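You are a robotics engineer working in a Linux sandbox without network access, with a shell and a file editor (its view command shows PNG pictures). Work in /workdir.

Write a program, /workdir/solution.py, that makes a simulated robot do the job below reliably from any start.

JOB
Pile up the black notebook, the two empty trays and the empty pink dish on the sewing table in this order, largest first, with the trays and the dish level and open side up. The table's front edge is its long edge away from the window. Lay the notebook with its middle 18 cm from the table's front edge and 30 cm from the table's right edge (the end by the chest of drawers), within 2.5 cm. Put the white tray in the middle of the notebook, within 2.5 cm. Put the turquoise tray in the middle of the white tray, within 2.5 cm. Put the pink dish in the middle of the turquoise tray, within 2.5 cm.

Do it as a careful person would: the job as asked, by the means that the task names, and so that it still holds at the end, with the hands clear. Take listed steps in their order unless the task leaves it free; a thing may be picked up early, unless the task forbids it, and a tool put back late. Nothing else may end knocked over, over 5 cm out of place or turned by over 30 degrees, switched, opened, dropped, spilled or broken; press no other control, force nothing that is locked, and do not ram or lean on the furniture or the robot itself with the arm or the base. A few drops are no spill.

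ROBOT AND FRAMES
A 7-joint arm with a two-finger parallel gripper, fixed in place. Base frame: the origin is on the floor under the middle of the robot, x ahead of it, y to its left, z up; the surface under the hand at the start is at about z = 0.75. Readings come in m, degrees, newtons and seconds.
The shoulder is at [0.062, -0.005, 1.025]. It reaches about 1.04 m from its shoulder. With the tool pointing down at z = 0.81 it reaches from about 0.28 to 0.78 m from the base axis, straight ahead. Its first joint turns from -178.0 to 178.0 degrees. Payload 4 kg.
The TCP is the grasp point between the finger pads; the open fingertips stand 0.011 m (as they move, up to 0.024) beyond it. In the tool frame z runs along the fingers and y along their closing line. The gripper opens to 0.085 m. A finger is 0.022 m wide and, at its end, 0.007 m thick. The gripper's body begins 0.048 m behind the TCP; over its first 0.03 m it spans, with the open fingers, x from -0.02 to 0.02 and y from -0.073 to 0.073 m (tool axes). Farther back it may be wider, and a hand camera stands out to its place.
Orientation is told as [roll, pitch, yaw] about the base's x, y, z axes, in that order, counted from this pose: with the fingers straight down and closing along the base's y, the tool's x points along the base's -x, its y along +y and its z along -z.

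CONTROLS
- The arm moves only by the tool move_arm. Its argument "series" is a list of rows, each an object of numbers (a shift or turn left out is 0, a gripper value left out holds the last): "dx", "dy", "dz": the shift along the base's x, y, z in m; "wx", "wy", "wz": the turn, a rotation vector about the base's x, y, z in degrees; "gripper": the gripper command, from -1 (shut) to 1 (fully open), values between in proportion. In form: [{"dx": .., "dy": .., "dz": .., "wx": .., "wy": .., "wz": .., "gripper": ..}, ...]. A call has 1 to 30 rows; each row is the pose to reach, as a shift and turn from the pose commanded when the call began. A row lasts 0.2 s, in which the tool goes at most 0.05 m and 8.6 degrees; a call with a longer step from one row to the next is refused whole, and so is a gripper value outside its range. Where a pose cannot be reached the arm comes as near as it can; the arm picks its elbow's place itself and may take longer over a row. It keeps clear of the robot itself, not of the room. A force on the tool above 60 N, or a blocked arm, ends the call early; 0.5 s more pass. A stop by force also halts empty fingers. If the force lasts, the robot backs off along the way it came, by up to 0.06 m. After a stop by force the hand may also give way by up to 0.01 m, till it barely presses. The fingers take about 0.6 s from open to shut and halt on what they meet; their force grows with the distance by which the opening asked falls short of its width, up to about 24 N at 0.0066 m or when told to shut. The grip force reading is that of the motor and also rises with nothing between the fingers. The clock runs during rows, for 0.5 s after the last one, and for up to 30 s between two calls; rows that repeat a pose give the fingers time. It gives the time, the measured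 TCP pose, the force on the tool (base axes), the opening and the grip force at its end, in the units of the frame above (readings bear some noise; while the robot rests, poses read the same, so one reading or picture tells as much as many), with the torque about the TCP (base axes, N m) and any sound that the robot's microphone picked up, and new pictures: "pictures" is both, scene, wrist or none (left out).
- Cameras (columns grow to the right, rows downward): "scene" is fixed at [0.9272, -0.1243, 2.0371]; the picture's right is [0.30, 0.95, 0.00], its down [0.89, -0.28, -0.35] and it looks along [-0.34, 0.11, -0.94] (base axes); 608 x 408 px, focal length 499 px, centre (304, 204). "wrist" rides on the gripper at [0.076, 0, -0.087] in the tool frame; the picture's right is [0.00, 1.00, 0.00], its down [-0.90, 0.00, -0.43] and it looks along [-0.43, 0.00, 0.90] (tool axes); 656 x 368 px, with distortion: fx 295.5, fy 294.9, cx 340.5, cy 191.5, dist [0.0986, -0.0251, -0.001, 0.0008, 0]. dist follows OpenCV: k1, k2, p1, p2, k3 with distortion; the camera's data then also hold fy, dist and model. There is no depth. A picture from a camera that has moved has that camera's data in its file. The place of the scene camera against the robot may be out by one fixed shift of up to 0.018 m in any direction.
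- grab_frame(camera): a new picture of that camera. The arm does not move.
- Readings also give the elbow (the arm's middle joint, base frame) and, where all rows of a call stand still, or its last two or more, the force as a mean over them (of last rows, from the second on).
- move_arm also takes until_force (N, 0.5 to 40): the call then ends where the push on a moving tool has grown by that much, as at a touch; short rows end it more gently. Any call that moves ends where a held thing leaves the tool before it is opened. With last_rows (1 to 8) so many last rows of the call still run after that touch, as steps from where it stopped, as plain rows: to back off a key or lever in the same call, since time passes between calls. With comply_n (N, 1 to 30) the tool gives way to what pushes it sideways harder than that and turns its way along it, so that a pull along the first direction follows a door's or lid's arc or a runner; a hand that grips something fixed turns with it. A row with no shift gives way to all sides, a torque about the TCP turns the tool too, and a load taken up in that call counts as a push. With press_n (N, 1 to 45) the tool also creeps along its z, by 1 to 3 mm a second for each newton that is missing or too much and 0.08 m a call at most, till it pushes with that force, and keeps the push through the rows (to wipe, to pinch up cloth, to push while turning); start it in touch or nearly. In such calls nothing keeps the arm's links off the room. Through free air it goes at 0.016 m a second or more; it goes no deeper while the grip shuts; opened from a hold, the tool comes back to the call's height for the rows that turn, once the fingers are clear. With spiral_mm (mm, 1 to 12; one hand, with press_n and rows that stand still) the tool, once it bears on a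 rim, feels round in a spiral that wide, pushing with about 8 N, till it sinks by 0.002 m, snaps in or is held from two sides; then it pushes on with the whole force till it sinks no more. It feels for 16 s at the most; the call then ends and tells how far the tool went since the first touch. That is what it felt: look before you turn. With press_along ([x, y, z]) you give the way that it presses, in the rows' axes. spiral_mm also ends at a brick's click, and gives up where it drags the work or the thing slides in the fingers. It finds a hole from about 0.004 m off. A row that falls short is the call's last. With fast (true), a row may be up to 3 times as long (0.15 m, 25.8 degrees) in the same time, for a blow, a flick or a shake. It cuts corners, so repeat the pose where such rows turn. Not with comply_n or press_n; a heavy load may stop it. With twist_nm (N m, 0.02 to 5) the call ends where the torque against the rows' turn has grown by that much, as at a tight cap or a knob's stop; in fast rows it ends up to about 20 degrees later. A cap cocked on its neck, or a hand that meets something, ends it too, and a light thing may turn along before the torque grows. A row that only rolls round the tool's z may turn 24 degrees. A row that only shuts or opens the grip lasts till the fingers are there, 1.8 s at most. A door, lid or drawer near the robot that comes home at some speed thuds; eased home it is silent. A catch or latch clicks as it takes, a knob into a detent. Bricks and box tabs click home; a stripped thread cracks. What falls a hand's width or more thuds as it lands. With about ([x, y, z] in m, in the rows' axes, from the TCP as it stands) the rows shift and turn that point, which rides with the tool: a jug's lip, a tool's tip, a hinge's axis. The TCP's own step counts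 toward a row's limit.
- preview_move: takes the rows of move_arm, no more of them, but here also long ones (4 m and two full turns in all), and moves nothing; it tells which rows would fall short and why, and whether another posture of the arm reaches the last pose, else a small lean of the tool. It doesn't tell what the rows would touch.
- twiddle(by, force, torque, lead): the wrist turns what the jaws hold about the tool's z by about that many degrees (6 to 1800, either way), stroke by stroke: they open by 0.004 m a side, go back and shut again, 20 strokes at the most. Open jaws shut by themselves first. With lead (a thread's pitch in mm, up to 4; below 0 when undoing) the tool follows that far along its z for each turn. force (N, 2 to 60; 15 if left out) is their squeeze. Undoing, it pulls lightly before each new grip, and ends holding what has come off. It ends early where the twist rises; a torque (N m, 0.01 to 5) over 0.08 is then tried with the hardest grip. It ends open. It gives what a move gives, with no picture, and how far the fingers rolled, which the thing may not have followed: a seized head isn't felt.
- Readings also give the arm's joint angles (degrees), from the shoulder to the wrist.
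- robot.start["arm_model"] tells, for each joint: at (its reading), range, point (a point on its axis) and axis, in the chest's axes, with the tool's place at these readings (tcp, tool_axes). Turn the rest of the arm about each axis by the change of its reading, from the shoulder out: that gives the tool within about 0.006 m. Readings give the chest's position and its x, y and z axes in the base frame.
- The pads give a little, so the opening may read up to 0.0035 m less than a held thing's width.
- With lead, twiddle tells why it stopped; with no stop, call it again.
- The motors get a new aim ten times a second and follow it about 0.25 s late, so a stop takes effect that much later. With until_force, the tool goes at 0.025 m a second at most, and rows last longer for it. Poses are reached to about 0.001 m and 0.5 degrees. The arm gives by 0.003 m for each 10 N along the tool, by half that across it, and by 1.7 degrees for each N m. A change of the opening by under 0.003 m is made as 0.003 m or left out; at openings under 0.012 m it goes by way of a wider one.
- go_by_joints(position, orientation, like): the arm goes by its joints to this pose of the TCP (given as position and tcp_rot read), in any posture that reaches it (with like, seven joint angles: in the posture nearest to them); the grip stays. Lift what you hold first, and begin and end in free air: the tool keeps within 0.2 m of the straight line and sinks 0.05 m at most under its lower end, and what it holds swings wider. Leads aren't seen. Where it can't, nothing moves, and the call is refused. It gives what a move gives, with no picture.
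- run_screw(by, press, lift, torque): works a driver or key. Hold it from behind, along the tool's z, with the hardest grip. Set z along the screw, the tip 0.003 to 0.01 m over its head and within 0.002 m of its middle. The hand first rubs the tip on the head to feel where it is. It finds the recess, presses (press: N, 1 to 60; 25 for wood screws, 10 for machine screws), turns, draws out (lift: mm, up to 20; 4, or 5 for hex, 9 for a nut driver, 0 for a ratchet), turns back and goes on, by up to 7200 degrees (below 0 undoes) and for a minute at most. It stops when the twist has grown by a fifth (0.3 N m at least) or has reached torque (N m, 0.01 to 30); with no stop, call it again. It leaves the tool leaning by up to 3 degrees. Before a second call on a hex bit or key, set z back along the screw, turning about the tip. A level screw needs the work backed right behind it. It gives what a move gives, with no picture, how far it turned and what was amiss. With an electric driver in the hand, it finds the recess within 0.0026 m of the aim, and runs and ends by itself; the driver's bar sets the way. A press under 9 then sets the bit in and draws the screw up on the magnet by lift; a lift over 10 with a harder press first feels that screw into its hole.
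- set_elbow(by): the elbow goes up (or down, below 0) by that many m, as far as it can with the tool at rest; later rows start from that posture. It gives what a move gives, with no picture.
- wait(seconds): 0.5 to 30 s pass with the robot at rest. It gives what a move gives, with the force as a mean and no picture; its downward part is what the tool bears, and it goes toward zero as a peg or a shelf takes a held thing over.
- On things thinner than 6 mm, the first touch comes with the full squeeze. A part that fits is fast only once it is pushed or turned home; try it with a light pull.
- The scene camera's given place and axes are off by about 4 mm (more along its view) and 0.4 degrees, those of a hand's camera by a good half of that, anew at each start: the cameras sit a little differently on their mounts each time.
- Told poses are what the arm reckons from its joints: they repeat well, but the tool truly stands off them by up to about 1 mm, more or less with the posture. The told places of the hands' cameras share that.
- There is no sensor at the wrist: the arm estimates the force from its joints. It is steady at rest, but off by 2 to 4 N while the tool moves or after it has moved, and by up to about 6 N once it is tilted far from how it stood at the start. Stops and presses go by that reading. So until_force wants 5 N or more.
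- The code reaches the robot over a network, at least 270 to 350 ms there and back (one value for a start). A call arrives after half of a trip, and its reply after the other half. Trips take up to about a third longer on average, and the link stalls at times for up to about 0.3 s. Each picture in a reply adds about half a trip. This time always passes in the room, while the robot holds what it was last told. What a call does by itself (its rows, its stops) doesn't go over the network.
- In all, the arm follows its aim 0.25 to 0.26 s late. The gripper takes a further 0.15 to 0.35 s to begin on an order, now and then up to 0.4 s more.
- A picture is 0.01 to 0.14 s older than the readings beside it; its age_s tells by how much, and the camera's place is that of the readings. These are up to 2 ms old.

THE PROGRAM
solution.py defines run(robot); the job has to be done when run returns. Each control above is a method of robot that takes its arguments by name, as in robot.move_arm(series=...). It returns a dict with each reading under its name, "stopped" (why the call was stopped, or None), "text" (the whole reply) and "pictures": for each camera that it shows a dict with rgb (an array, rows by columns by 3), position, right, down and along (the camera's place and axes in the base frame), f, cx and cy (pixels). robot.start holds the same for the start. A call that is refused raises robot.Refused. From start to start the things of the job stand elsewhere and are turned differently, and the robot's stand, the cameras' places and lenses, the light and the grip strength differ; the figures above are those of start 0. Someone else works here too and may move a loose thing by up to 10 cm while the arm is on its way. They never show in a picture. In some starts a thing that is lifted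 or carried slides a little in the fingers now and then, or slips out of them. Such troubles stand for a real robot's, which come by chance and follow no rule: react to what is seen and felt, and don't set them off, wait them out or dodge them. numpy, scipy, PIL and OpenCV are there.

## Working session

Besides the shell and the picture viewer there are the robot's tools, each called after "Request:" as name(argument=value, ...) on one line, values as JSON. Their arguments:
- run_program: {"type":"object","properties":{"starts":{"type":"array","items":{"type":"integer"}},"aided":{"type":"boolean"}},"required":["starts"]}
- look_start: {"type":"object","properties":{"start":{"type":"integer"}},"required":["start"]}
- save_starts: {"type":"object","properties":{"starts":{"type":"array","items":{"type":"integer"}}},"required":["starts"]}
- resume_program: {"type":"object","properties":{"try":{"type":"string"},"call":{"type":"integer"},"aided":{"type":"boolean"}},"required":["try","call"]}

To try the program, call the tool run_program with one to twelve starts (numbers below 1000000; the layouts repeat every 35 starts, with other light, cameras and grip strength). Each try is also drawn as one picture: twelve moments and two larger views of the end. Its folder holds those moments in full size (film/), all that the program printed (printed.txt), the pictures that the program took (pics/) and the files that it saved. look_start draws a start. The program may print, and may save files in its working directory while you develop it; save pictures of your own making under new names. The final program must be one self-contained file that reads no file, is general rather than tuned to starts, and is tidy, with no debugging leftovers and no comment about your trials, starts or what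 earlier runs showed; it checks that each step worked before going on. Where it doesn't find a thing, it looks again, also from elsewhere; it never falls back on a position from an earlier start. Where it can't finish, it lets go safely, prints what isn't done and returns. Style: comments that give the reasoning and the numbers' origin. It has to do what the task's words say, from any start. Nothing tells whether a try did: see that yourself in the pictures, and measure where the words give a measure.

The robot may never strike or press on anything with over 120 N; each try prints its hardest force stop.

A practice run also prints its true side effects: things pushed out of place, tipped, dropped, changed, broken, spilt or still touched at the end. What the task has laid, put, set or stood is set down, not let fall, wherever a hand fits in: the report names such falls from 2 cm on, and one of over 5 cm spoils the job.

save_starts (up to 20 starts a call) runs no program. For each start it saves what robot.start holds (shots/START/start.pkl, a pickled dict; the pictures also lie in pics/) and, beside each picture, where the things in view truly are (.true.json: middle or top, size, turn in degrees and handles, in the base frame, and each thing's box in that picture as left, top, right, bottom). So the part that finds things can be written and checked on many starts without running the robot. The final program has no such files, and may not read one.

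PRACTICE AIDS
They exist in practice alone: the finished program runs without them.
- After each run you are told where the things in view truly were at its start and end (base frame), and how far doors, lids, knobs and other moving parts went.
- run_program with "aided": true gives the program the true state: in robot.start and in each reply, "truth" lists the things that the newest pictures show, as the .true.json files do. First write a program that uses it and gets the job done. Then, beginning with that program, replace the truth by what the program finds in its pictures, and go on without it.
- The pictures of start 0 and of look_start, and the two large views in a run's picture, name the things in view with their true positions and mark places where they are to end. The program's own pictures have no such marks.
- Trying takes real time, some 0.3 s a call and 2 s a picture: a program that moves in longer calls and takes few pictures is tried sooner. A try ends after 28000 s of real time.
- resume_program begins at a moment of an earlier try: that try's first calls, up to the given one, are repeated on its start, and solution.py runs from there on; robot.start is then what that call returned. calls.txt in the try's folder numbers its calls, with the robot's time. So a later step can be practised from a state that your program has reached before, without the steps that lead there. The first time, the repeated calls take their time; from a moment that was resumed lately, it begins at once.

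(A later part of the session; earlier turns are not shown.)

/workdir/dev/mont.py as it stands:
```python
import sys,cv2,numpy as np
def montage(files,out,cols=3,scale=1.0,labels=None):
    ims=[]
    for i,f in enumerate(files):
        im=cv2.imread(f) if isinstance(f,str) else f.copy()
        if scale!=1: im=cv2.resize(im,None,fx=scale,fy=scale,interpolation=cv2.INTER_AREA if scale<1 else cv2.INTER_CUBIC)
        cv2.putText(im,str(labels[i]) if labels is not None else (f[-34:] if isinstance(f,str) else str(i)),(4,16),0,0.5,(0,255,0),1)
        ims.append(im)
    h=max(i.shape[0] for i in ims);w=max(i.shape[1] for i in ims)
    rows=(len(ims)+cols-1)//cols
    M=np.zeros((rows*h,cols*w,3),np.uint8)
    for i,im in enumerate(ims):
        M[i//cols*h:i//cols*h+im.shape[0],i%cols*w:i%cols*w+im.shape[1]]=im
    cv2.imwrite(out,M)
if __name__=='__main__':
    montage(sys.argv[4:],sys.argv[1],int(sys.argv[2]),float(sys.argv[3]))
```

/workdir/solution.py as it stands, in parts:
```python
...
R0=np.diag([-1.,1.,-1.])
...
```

View /workdir/dev/m1.png

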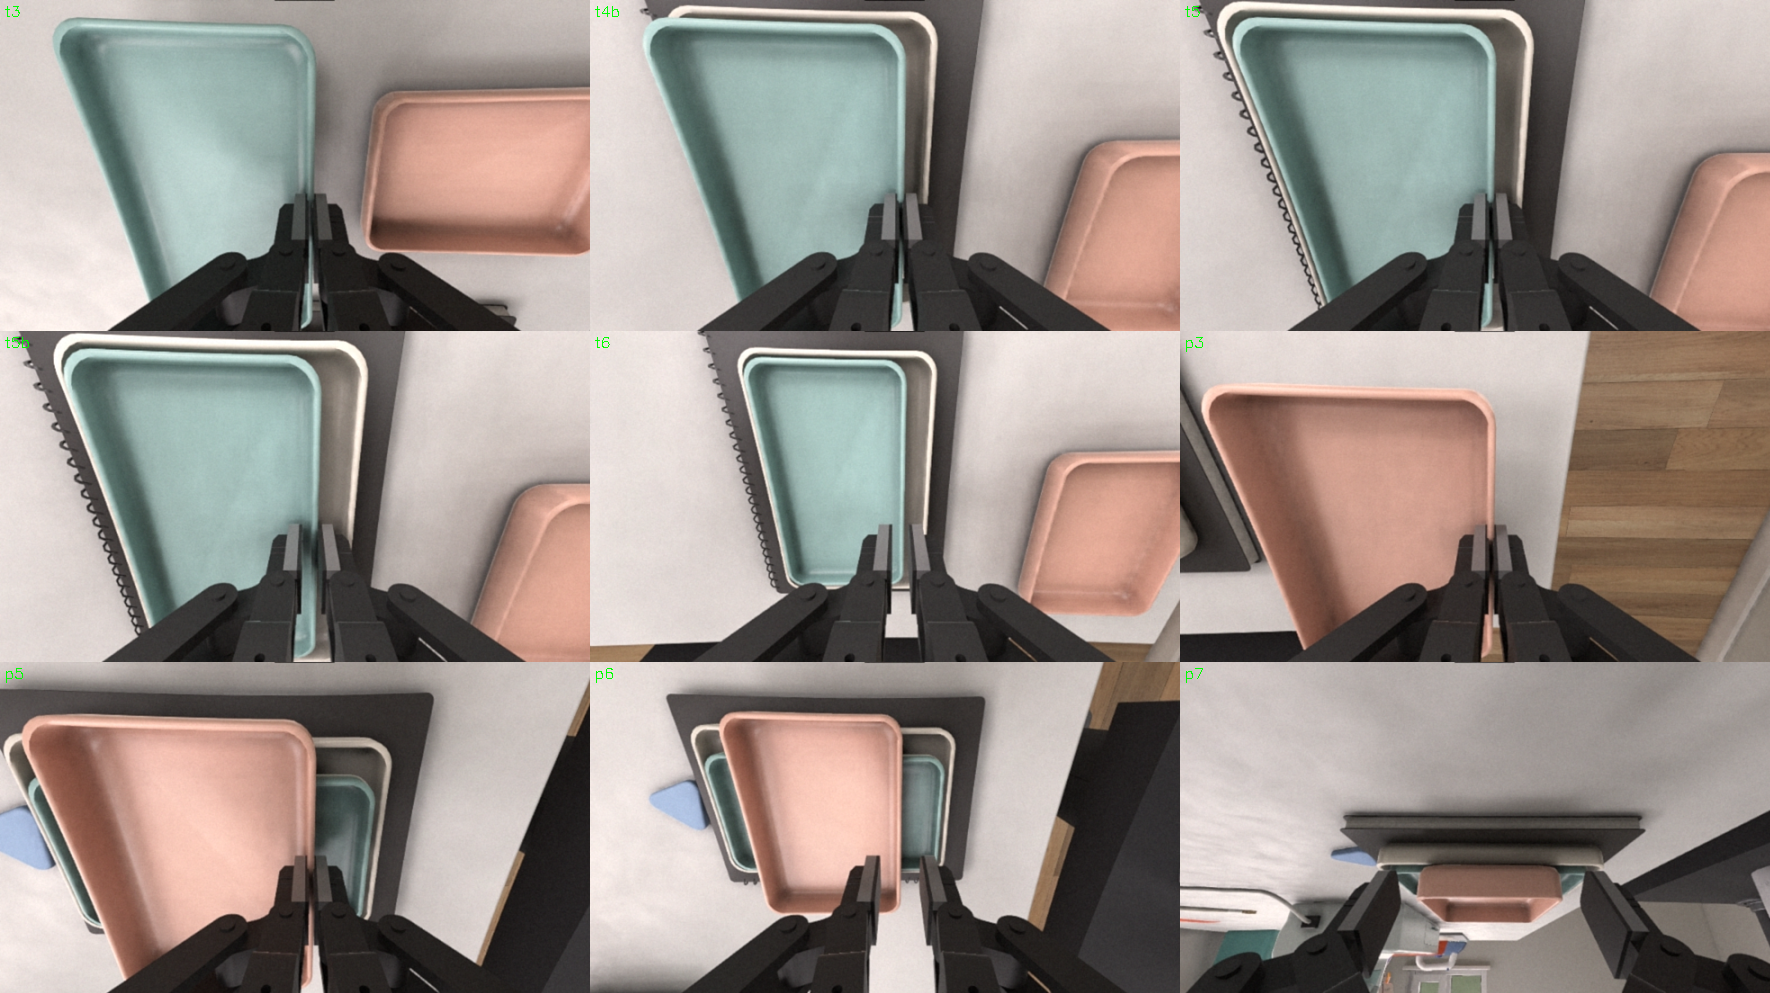

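```bash
cd /workdir; cat > dev/ortho.py <<'E'
import pickle,cv2,numpy as np,sys,json
sys.path.insert(0,'dev')
from mont import montage
def proj(c,P):
    d=P-c['position']; z=d@c['along']
    return c['cx']+c['f']*(d@c['right'])/z, c['cy']+c['f']*(d@c['down'])/z
ims=[];L=[]
for s in (4,6,10,16):
  for z in (0.0,0.75):
    c=pickle.load(open(f'shots/{s}/start.pkl','rb'))['pictures']['scene']
    X,Y=np.meshgrid(np.arange(-0.1,1.5,0.004),np.arange(-1.0,0.8,0.004),indexing='ij')
    u,v=proj(c,np.stack([X,Y,X*0+z],-1))
    im=cv2.remap(c['rgb'][...,::-1].copy(),u.astype('f4'),v.astype('f4'),cv2.INTER_LINEAR)
    for x in np.arange(0,1.5,0.2): cv2.putText(im,'%.1f'%x,(0,int((x+0.1)/0.004)),0,0.35,(0,255,255)); cv2.line(im,(20,int((x+0.1)/0.004)),(450,int((x+0.1)/0.004)),(0,160,160))
    for y in np.arange(-0.8,0.8,0.2): cv2.putText(im,'%.1f'%y,(int((y+1)/0.004),395),0,0.35,(0,255,255)); cv2.line(im,(int((y+1)/0.004),20),(int((y+1)/0.004),400),(0,160,160))
    ims.append(im);L.append(f'{s} z{z} cam {np.round(c["position"],2)}')
montage(ims,'dev/m1.png',4,1,L)
E
python3 dev/ortho.py
```

```text
(no output)
```

View /workdir/dev/m1.png

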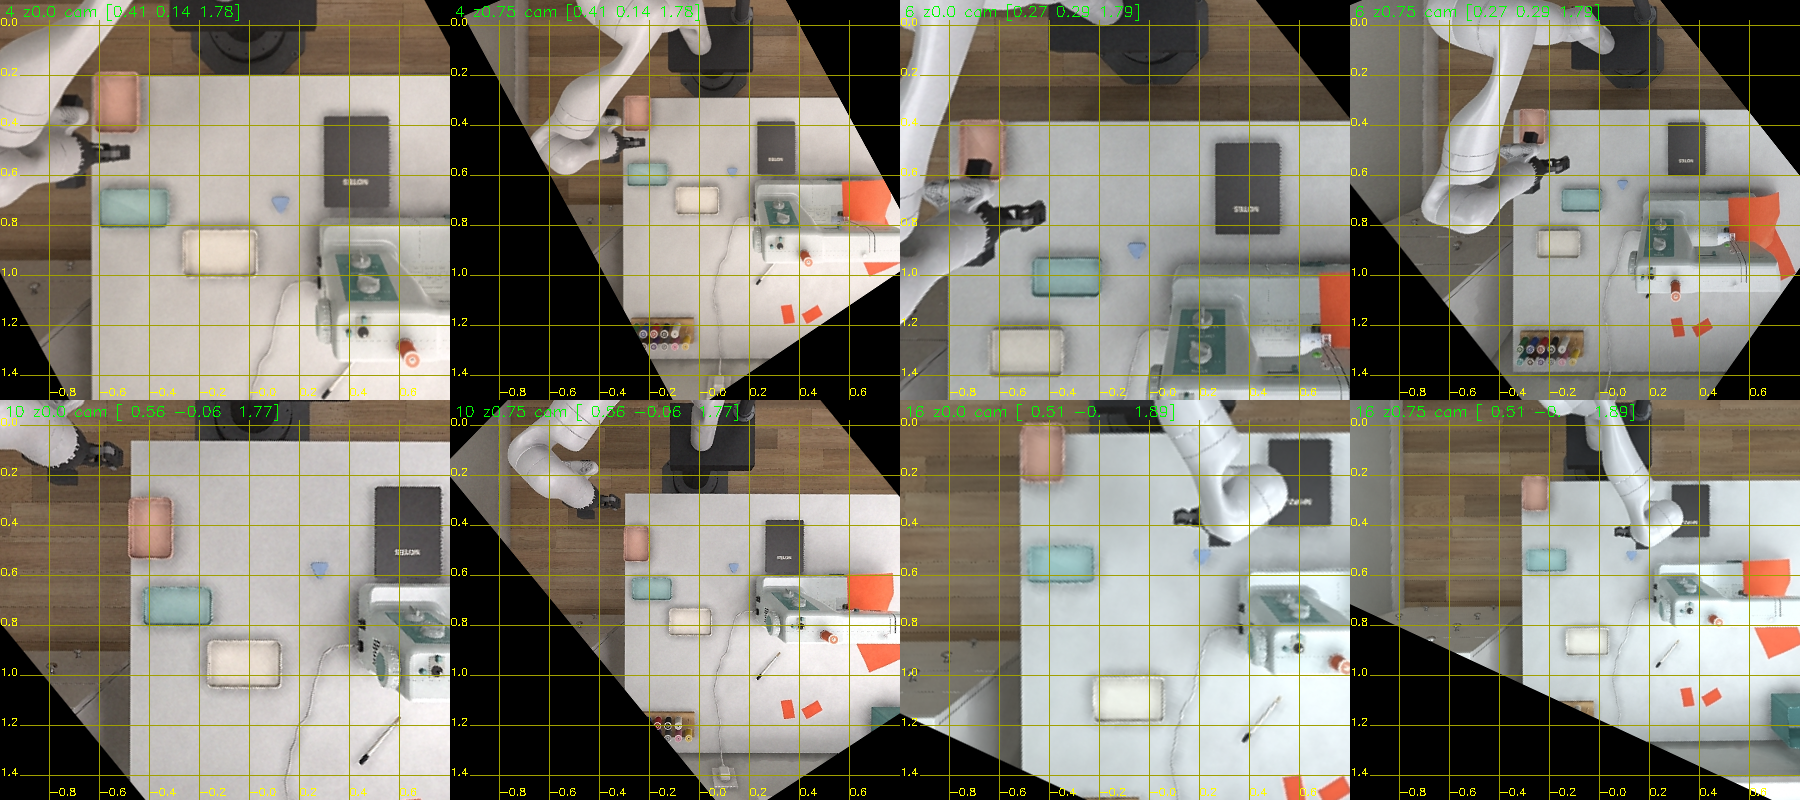

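```bash
cd /workdir; cat > dev/a1.py <<'E'
import pickle
import numpy as np, cv2
from scipy.spatial.transform import Rotation as Rot
UP=np.array([0,0,1.]); R0=np.diag([-1.,1.,-1.])
def turn(v): return Rot.from_rotvec(v,degrees=True).as_matrix()
def hand(yaw,lean=(0,0,0)): return turn(lean)@turn([0,0,yaw])@R0
def split(R):
    z=-R[:,2]; ax=np.cross(UP,z); s=np.linalg.norm(ax)
    lean=ax/s*np.degrees(np.arctan2(s,z[2])) if s>1e-9 else np.zeros(3)
    M=turn(lean).T@R@R0
    return np.degrees(np.arctan2(M[1,0],M[0,0]))%360,lean
def G(w): return float(np.clip(w/0.0852*2-1,-1,1))
DIM={'notebook':(0.21,0.155,0.013),'clip tray':(0.17,0.11,0.018),'bobbin tray':(0.16,0.09,0.016),'button dish':(0.14,0.10,0.024),"tailor's chalk":(0.04,0.04,0.007)}
N,W,T,P,C=DIM
DEPTH={W:0.012,T:0.010,P:0.016}
class Arm:
    def __init__(s,robot): s.r=robot; s.last=robot.start; s.T={}; s.k=0
    @property
    def p(s): return np.array(s.last['position'],float)
    @property
    def R(s): return Rot.from_euler('xyz',s.last['tcp_rot'],degrees=True).as_matrix()@R0
    def call(s,rows,**k):
        l=s.last=s.r.move_arm(series=rows,**k)
        if l['stopped']: print('   STOP t%.1f'%l['t'],l['position'],l['wrist_force'],l['gripper_width'],l['stopped'][:70])
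        return l['stopped']
    def go(s,p,R=None,w=None,step=0.04,astep=7,**k):
        R=s.R if R is None else R; p=np.array(p,float)
        y0,l0=split(s.R); y1,l1=split(R); p0=s.p
        n=int(max(1,np.ceil(np.linalg.norm(p-p0)/step),np.ceil((abs(y1-y0)+np.linalg.norm(l1-l0))/astep)))
        poses=[(p0+(p-p0)*a,hand(y0+(y1-y0)*a,l0+(l1-l0)*a)) for a in np.arange(1,n+1)/n]
        for i in range(0,n,24):
            rows=[]
            for q,Q in poses[i:i+24]:
                r=dict(zip(('dx','dy','dz','wx','wy','wz'),map(float,[*(q-s.p),*Rot.from_matrix(Q@s.R.T).as_rotvec(degrees=True)])))
                if w is not None: r['gripper']=G(w)
                rows.append(r)
            st=s.call(rows,**k)
            if st: return st
    def grip(s,w): s.call([dict(gripper=G(w))])
    def look(s,tag,*names):
        r=s.r.grab_frame(camera='wrist'); r2=s.r.grab_frame(camera='scene')
        new={t['name']:t for t in r2['truth']+r['truth'] if 'centre' in t or 'table' in t['name']}
        for n in DIM:
            if n in new and n in s.T and n not in names and np.linalg.norm(np.array(new[n]['centre'])-s.T[n]['centre'])>0.004:
                print('   MOVED',n,s.T[n]['centre'],s.T[n]['yaw'],'->',new[n]['centre'],new[n]['yaw'],'before',tag)
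        s.T.update(new); s.k+=1
        pickle.dump(dict(tag=tag,pic=r['pictures']['wrist'],truth=dict(s.T),p=s.p,R=s.R,w=s.last['gripper_width']),open(f'{s.k:03d}_{tag}.pkl','wb'))
        if names:
            print(tag,'t%.0f'%s.last['t'],s.last['position'],s.last['tcp_rot'],s.last['gripper_width'],s.last['finger_force'],
              [(s.T[n]['centre'],s.T[n]['yaw'],s.T[n]['tilt'],s.T[n]['foot_top_z'],np.round(s.R.T@(s.T[n]['centre']-s.p)*1000).tolist()) for n in names])
    def pose(s,n):
        t=s.T[n]; yaw=t['yaw']+(90 if t['size'][0]<t['size'][1] else 0)
        return np.array(t['centre'])-UP*DIM[n][2]/2,turn([0,0,yaw])
def gap(a,n,pts):
    c,R=a.pose(n); q=np.abs((pts-c)@R)[:,:2]-np.array(DIM[n][:2])/2
    return np.min(np.linalg.norm(np.maximum(q,0),axis=1)+np.minimum(q.max(1),0))
def grasp(a,n):
    c,R=a.pose(n); L,Wd,H=DIM[n]; best=None
    for ax in ((1,) if n==T else (1,0)):
        for sg in (1,-1):
            out=R[:,ax]*sg; t=np.cross(UP,out)
            for off in (0,0.02,-0.02):
                m=c+out*(DIM[n][ax]/2-0.0015)+t*off+UP*H
                pts=np.array([m+out*i+t*j for i in (0.005,0.015,0.025) for j in (-0.012,0,0.012)])
                clr=min(gap(a,o,pts) for o in DIM if o!=n and o in a.T)
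                yaw=(np.degrees(np.arctan2(t[1],t[0]))-70)%180+70
                rad=m*[1,1,0]/np.linalg.norm(m[:2])
                facing=-out@rad
                way=-out if facing>0.6 else t*np.sign(t@rad)
                for lean in range(0,40,2):
                    Rh=hand(yaw,np.cross(way,UP)*lean)
                    tip=m-UP*(DEPTH[n]-0.011*np.sin(np.radians(lean))*(0.6 if facing>0.6 else 1))
                    tcp=tip-0.024*Rh[:,2]
                    if np.linalg.norm(tcp-0.31*Rh[:,2]-[0.062,0,1.025])<0.705: break
                else: continue
                cost=(ax==0)*10+abs(off)*200+lean+max(0,0.004-clr)*4000+(facing<0)*2
                if best is None or cost<best[0]: best=(cost,tcp,Rh,ax,lean,clr,facing)
    print('  grasp',n,np.round(best[0],1),np.round(best[1],3),np.round(split(best[2])[0]),best[3:])
    return best[1],best[2],best[4]*(best[6]>0.6)
def run(robot):
    a=Arm(robot)
    a.call([dict(dx=float((0.42-a.p[0])*i/6),dz=float((1.17-a.p[2])*i/6)) for i in range(1,7)])
    a.last=robot.go_by_joints(position=[0.42,0.2,1.17],orientation=[0,0,90],like=[25,10,0,75,0,95,-115])
    print(a.last['joint angles'])
    a.look('sC'); a.go([0.5,-0.08,1.17],hand(90)); a.look('sB'); a.go([0.5,-0.36,1.17],hand(90)); a.look('sA')
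    if 'front of the sewing table' in a.T: tb=np.array(a.T['front of the sewing table']['top'])
    else: tb=np.array(a.T['sewing machine']['centre'])*[1,1,0]+[-0.302,0.113,0.75]
    goal=tb+[0.055,-0.56,0]
    a.go([0.42,0,1.0],hand(90))
    for z in (0.95,0.86,0.80):
        c,R=a.pose(N); a.go([c[0],c[1],z],hand(90)); a.look('nb%d'%(z*100))
    c,R=a.pose(N); yaw=(np.degrees(np.arctan2(R[1,0],R[0,0]))+90)%180-90
    a.go([c[0],c[1],0.785],hand(90+yaw)); a.go([c[0],c[1],0.765],step=0.004,until_force=6)
    a.call([dict(dx=0.)]*2,press_n=10)
    lane=goal[0]-0.04
    for q in ([lane,c[1]],[lane,goal[1]],goal[:2]):
        a.go([*q,a.p[2]],hand(90),step=0.025,press_n=10); a.look('drag',N)
    for i in range(2):
        if not a.go([*goal[:2],0.90],hand(90)): break
    a.look('nbdone',N)
    for n,base in ((W,N),(T,W),(P,T)):
      s=n[:3]
      for attempt in range(3):
        for h in (0.075,0.03,0.03):
            p,R,tip=grasp(a,n); before=a.pose(n)[0]
            if np.linalg.norm((p-a.p)[:2])>0.02: a.go(a.p*[1,1,0]+UP*max(a.p[2],0.85))
            a.go(p-R[:,2]*h,R,w=0.02); a.look(f'{s}_view{int(h*1000)}')
            if h<0.05 and np.linalg.norm(a.pose(n)[0]-before)<0.003: break
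        a.go(p,R,step=0.005,until_force=8); a.look(s+'_at',n)
        a.grip(0); a.look(s+'_shut',n)
        if a.last['gripper_width']<0.001:
            a.grip(0.02); a.go(a.p+UP*0.07); a.look(s+'_miss',n); continue
        if a.go(a.p+UP*(0.035 if n==W else 0.043),step=0.01):
            a.grip(0.02); a.go(a.p+UP*0.05); a.look(s+'_lost',n); continue
        yaw,lean=split(a.R)
        if tip:
            a.go(a.p*[0.93,0.93,1],step=0.02); a.go(a.p*[0.93,0.93,1],hand(yaw),step=0.02,astep=5)
        a.look(s+'_held',n)
        c,Rt=a.pose(n); cb,Rb=a.pose(base)
        want=np.degrees(np.arctan2(Rb[1,0],Rb[0,0]))+(90 if n==P else 0)
        yaw,lean=split(a.R)
        dy=(want-np.degrees(np.arctan2(Rt[1,0],Rt[0,0]))+yaw-70)%180+70-yaw
        Q=turn([0,0,dy]); off=Q@(a.p-c)*[1,1,0]
        tgt=cb*[1,1,0]+off+UP*a.p[2]
        if n==T: tgt-=0.004*off/np.linalg.norm(off)
        Rp=Q@a.R
        st=a.go((a.p+tgt)/2,step=0.025); a.look(s+'_mid',n)
        st=st or a.go(tgt,Rp,step=0.025,astep=5); a.look(s+'_hover',n,base)
        if st or a.last['gripper_width']<0.001:
            a.grip(0.02); a.go(a.p+UP*0.05); a.look(s+'_lost',n); continue
        d=a.pose(base)[0]-a.pose(n)[0]; d[2]=-0.003
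        if n==T: d-=0.004*off/np.linalg.norm(off)
        a.go(a.p+d); a.look(s+'_hover2',n,base)
        a.call([dict(dz=-0.003*i) for i in range(1,15)],until_force=6); a.look(s+'_down',n,base)
        a.grip(0.012); a.go(a.p+UP*0.03,step=0.01); a.look(s+'_off',n,base)
        a.go(a.p+UP*0.06,w=0.02); a.look(s+'_done',n,base)
        break
    a.go([*goal[:2],0.93],hand(90),w=0.085); a.look('end',N,W,T,P)
E
cp dev/a1.py solution.py
```

```text
(no output)
```

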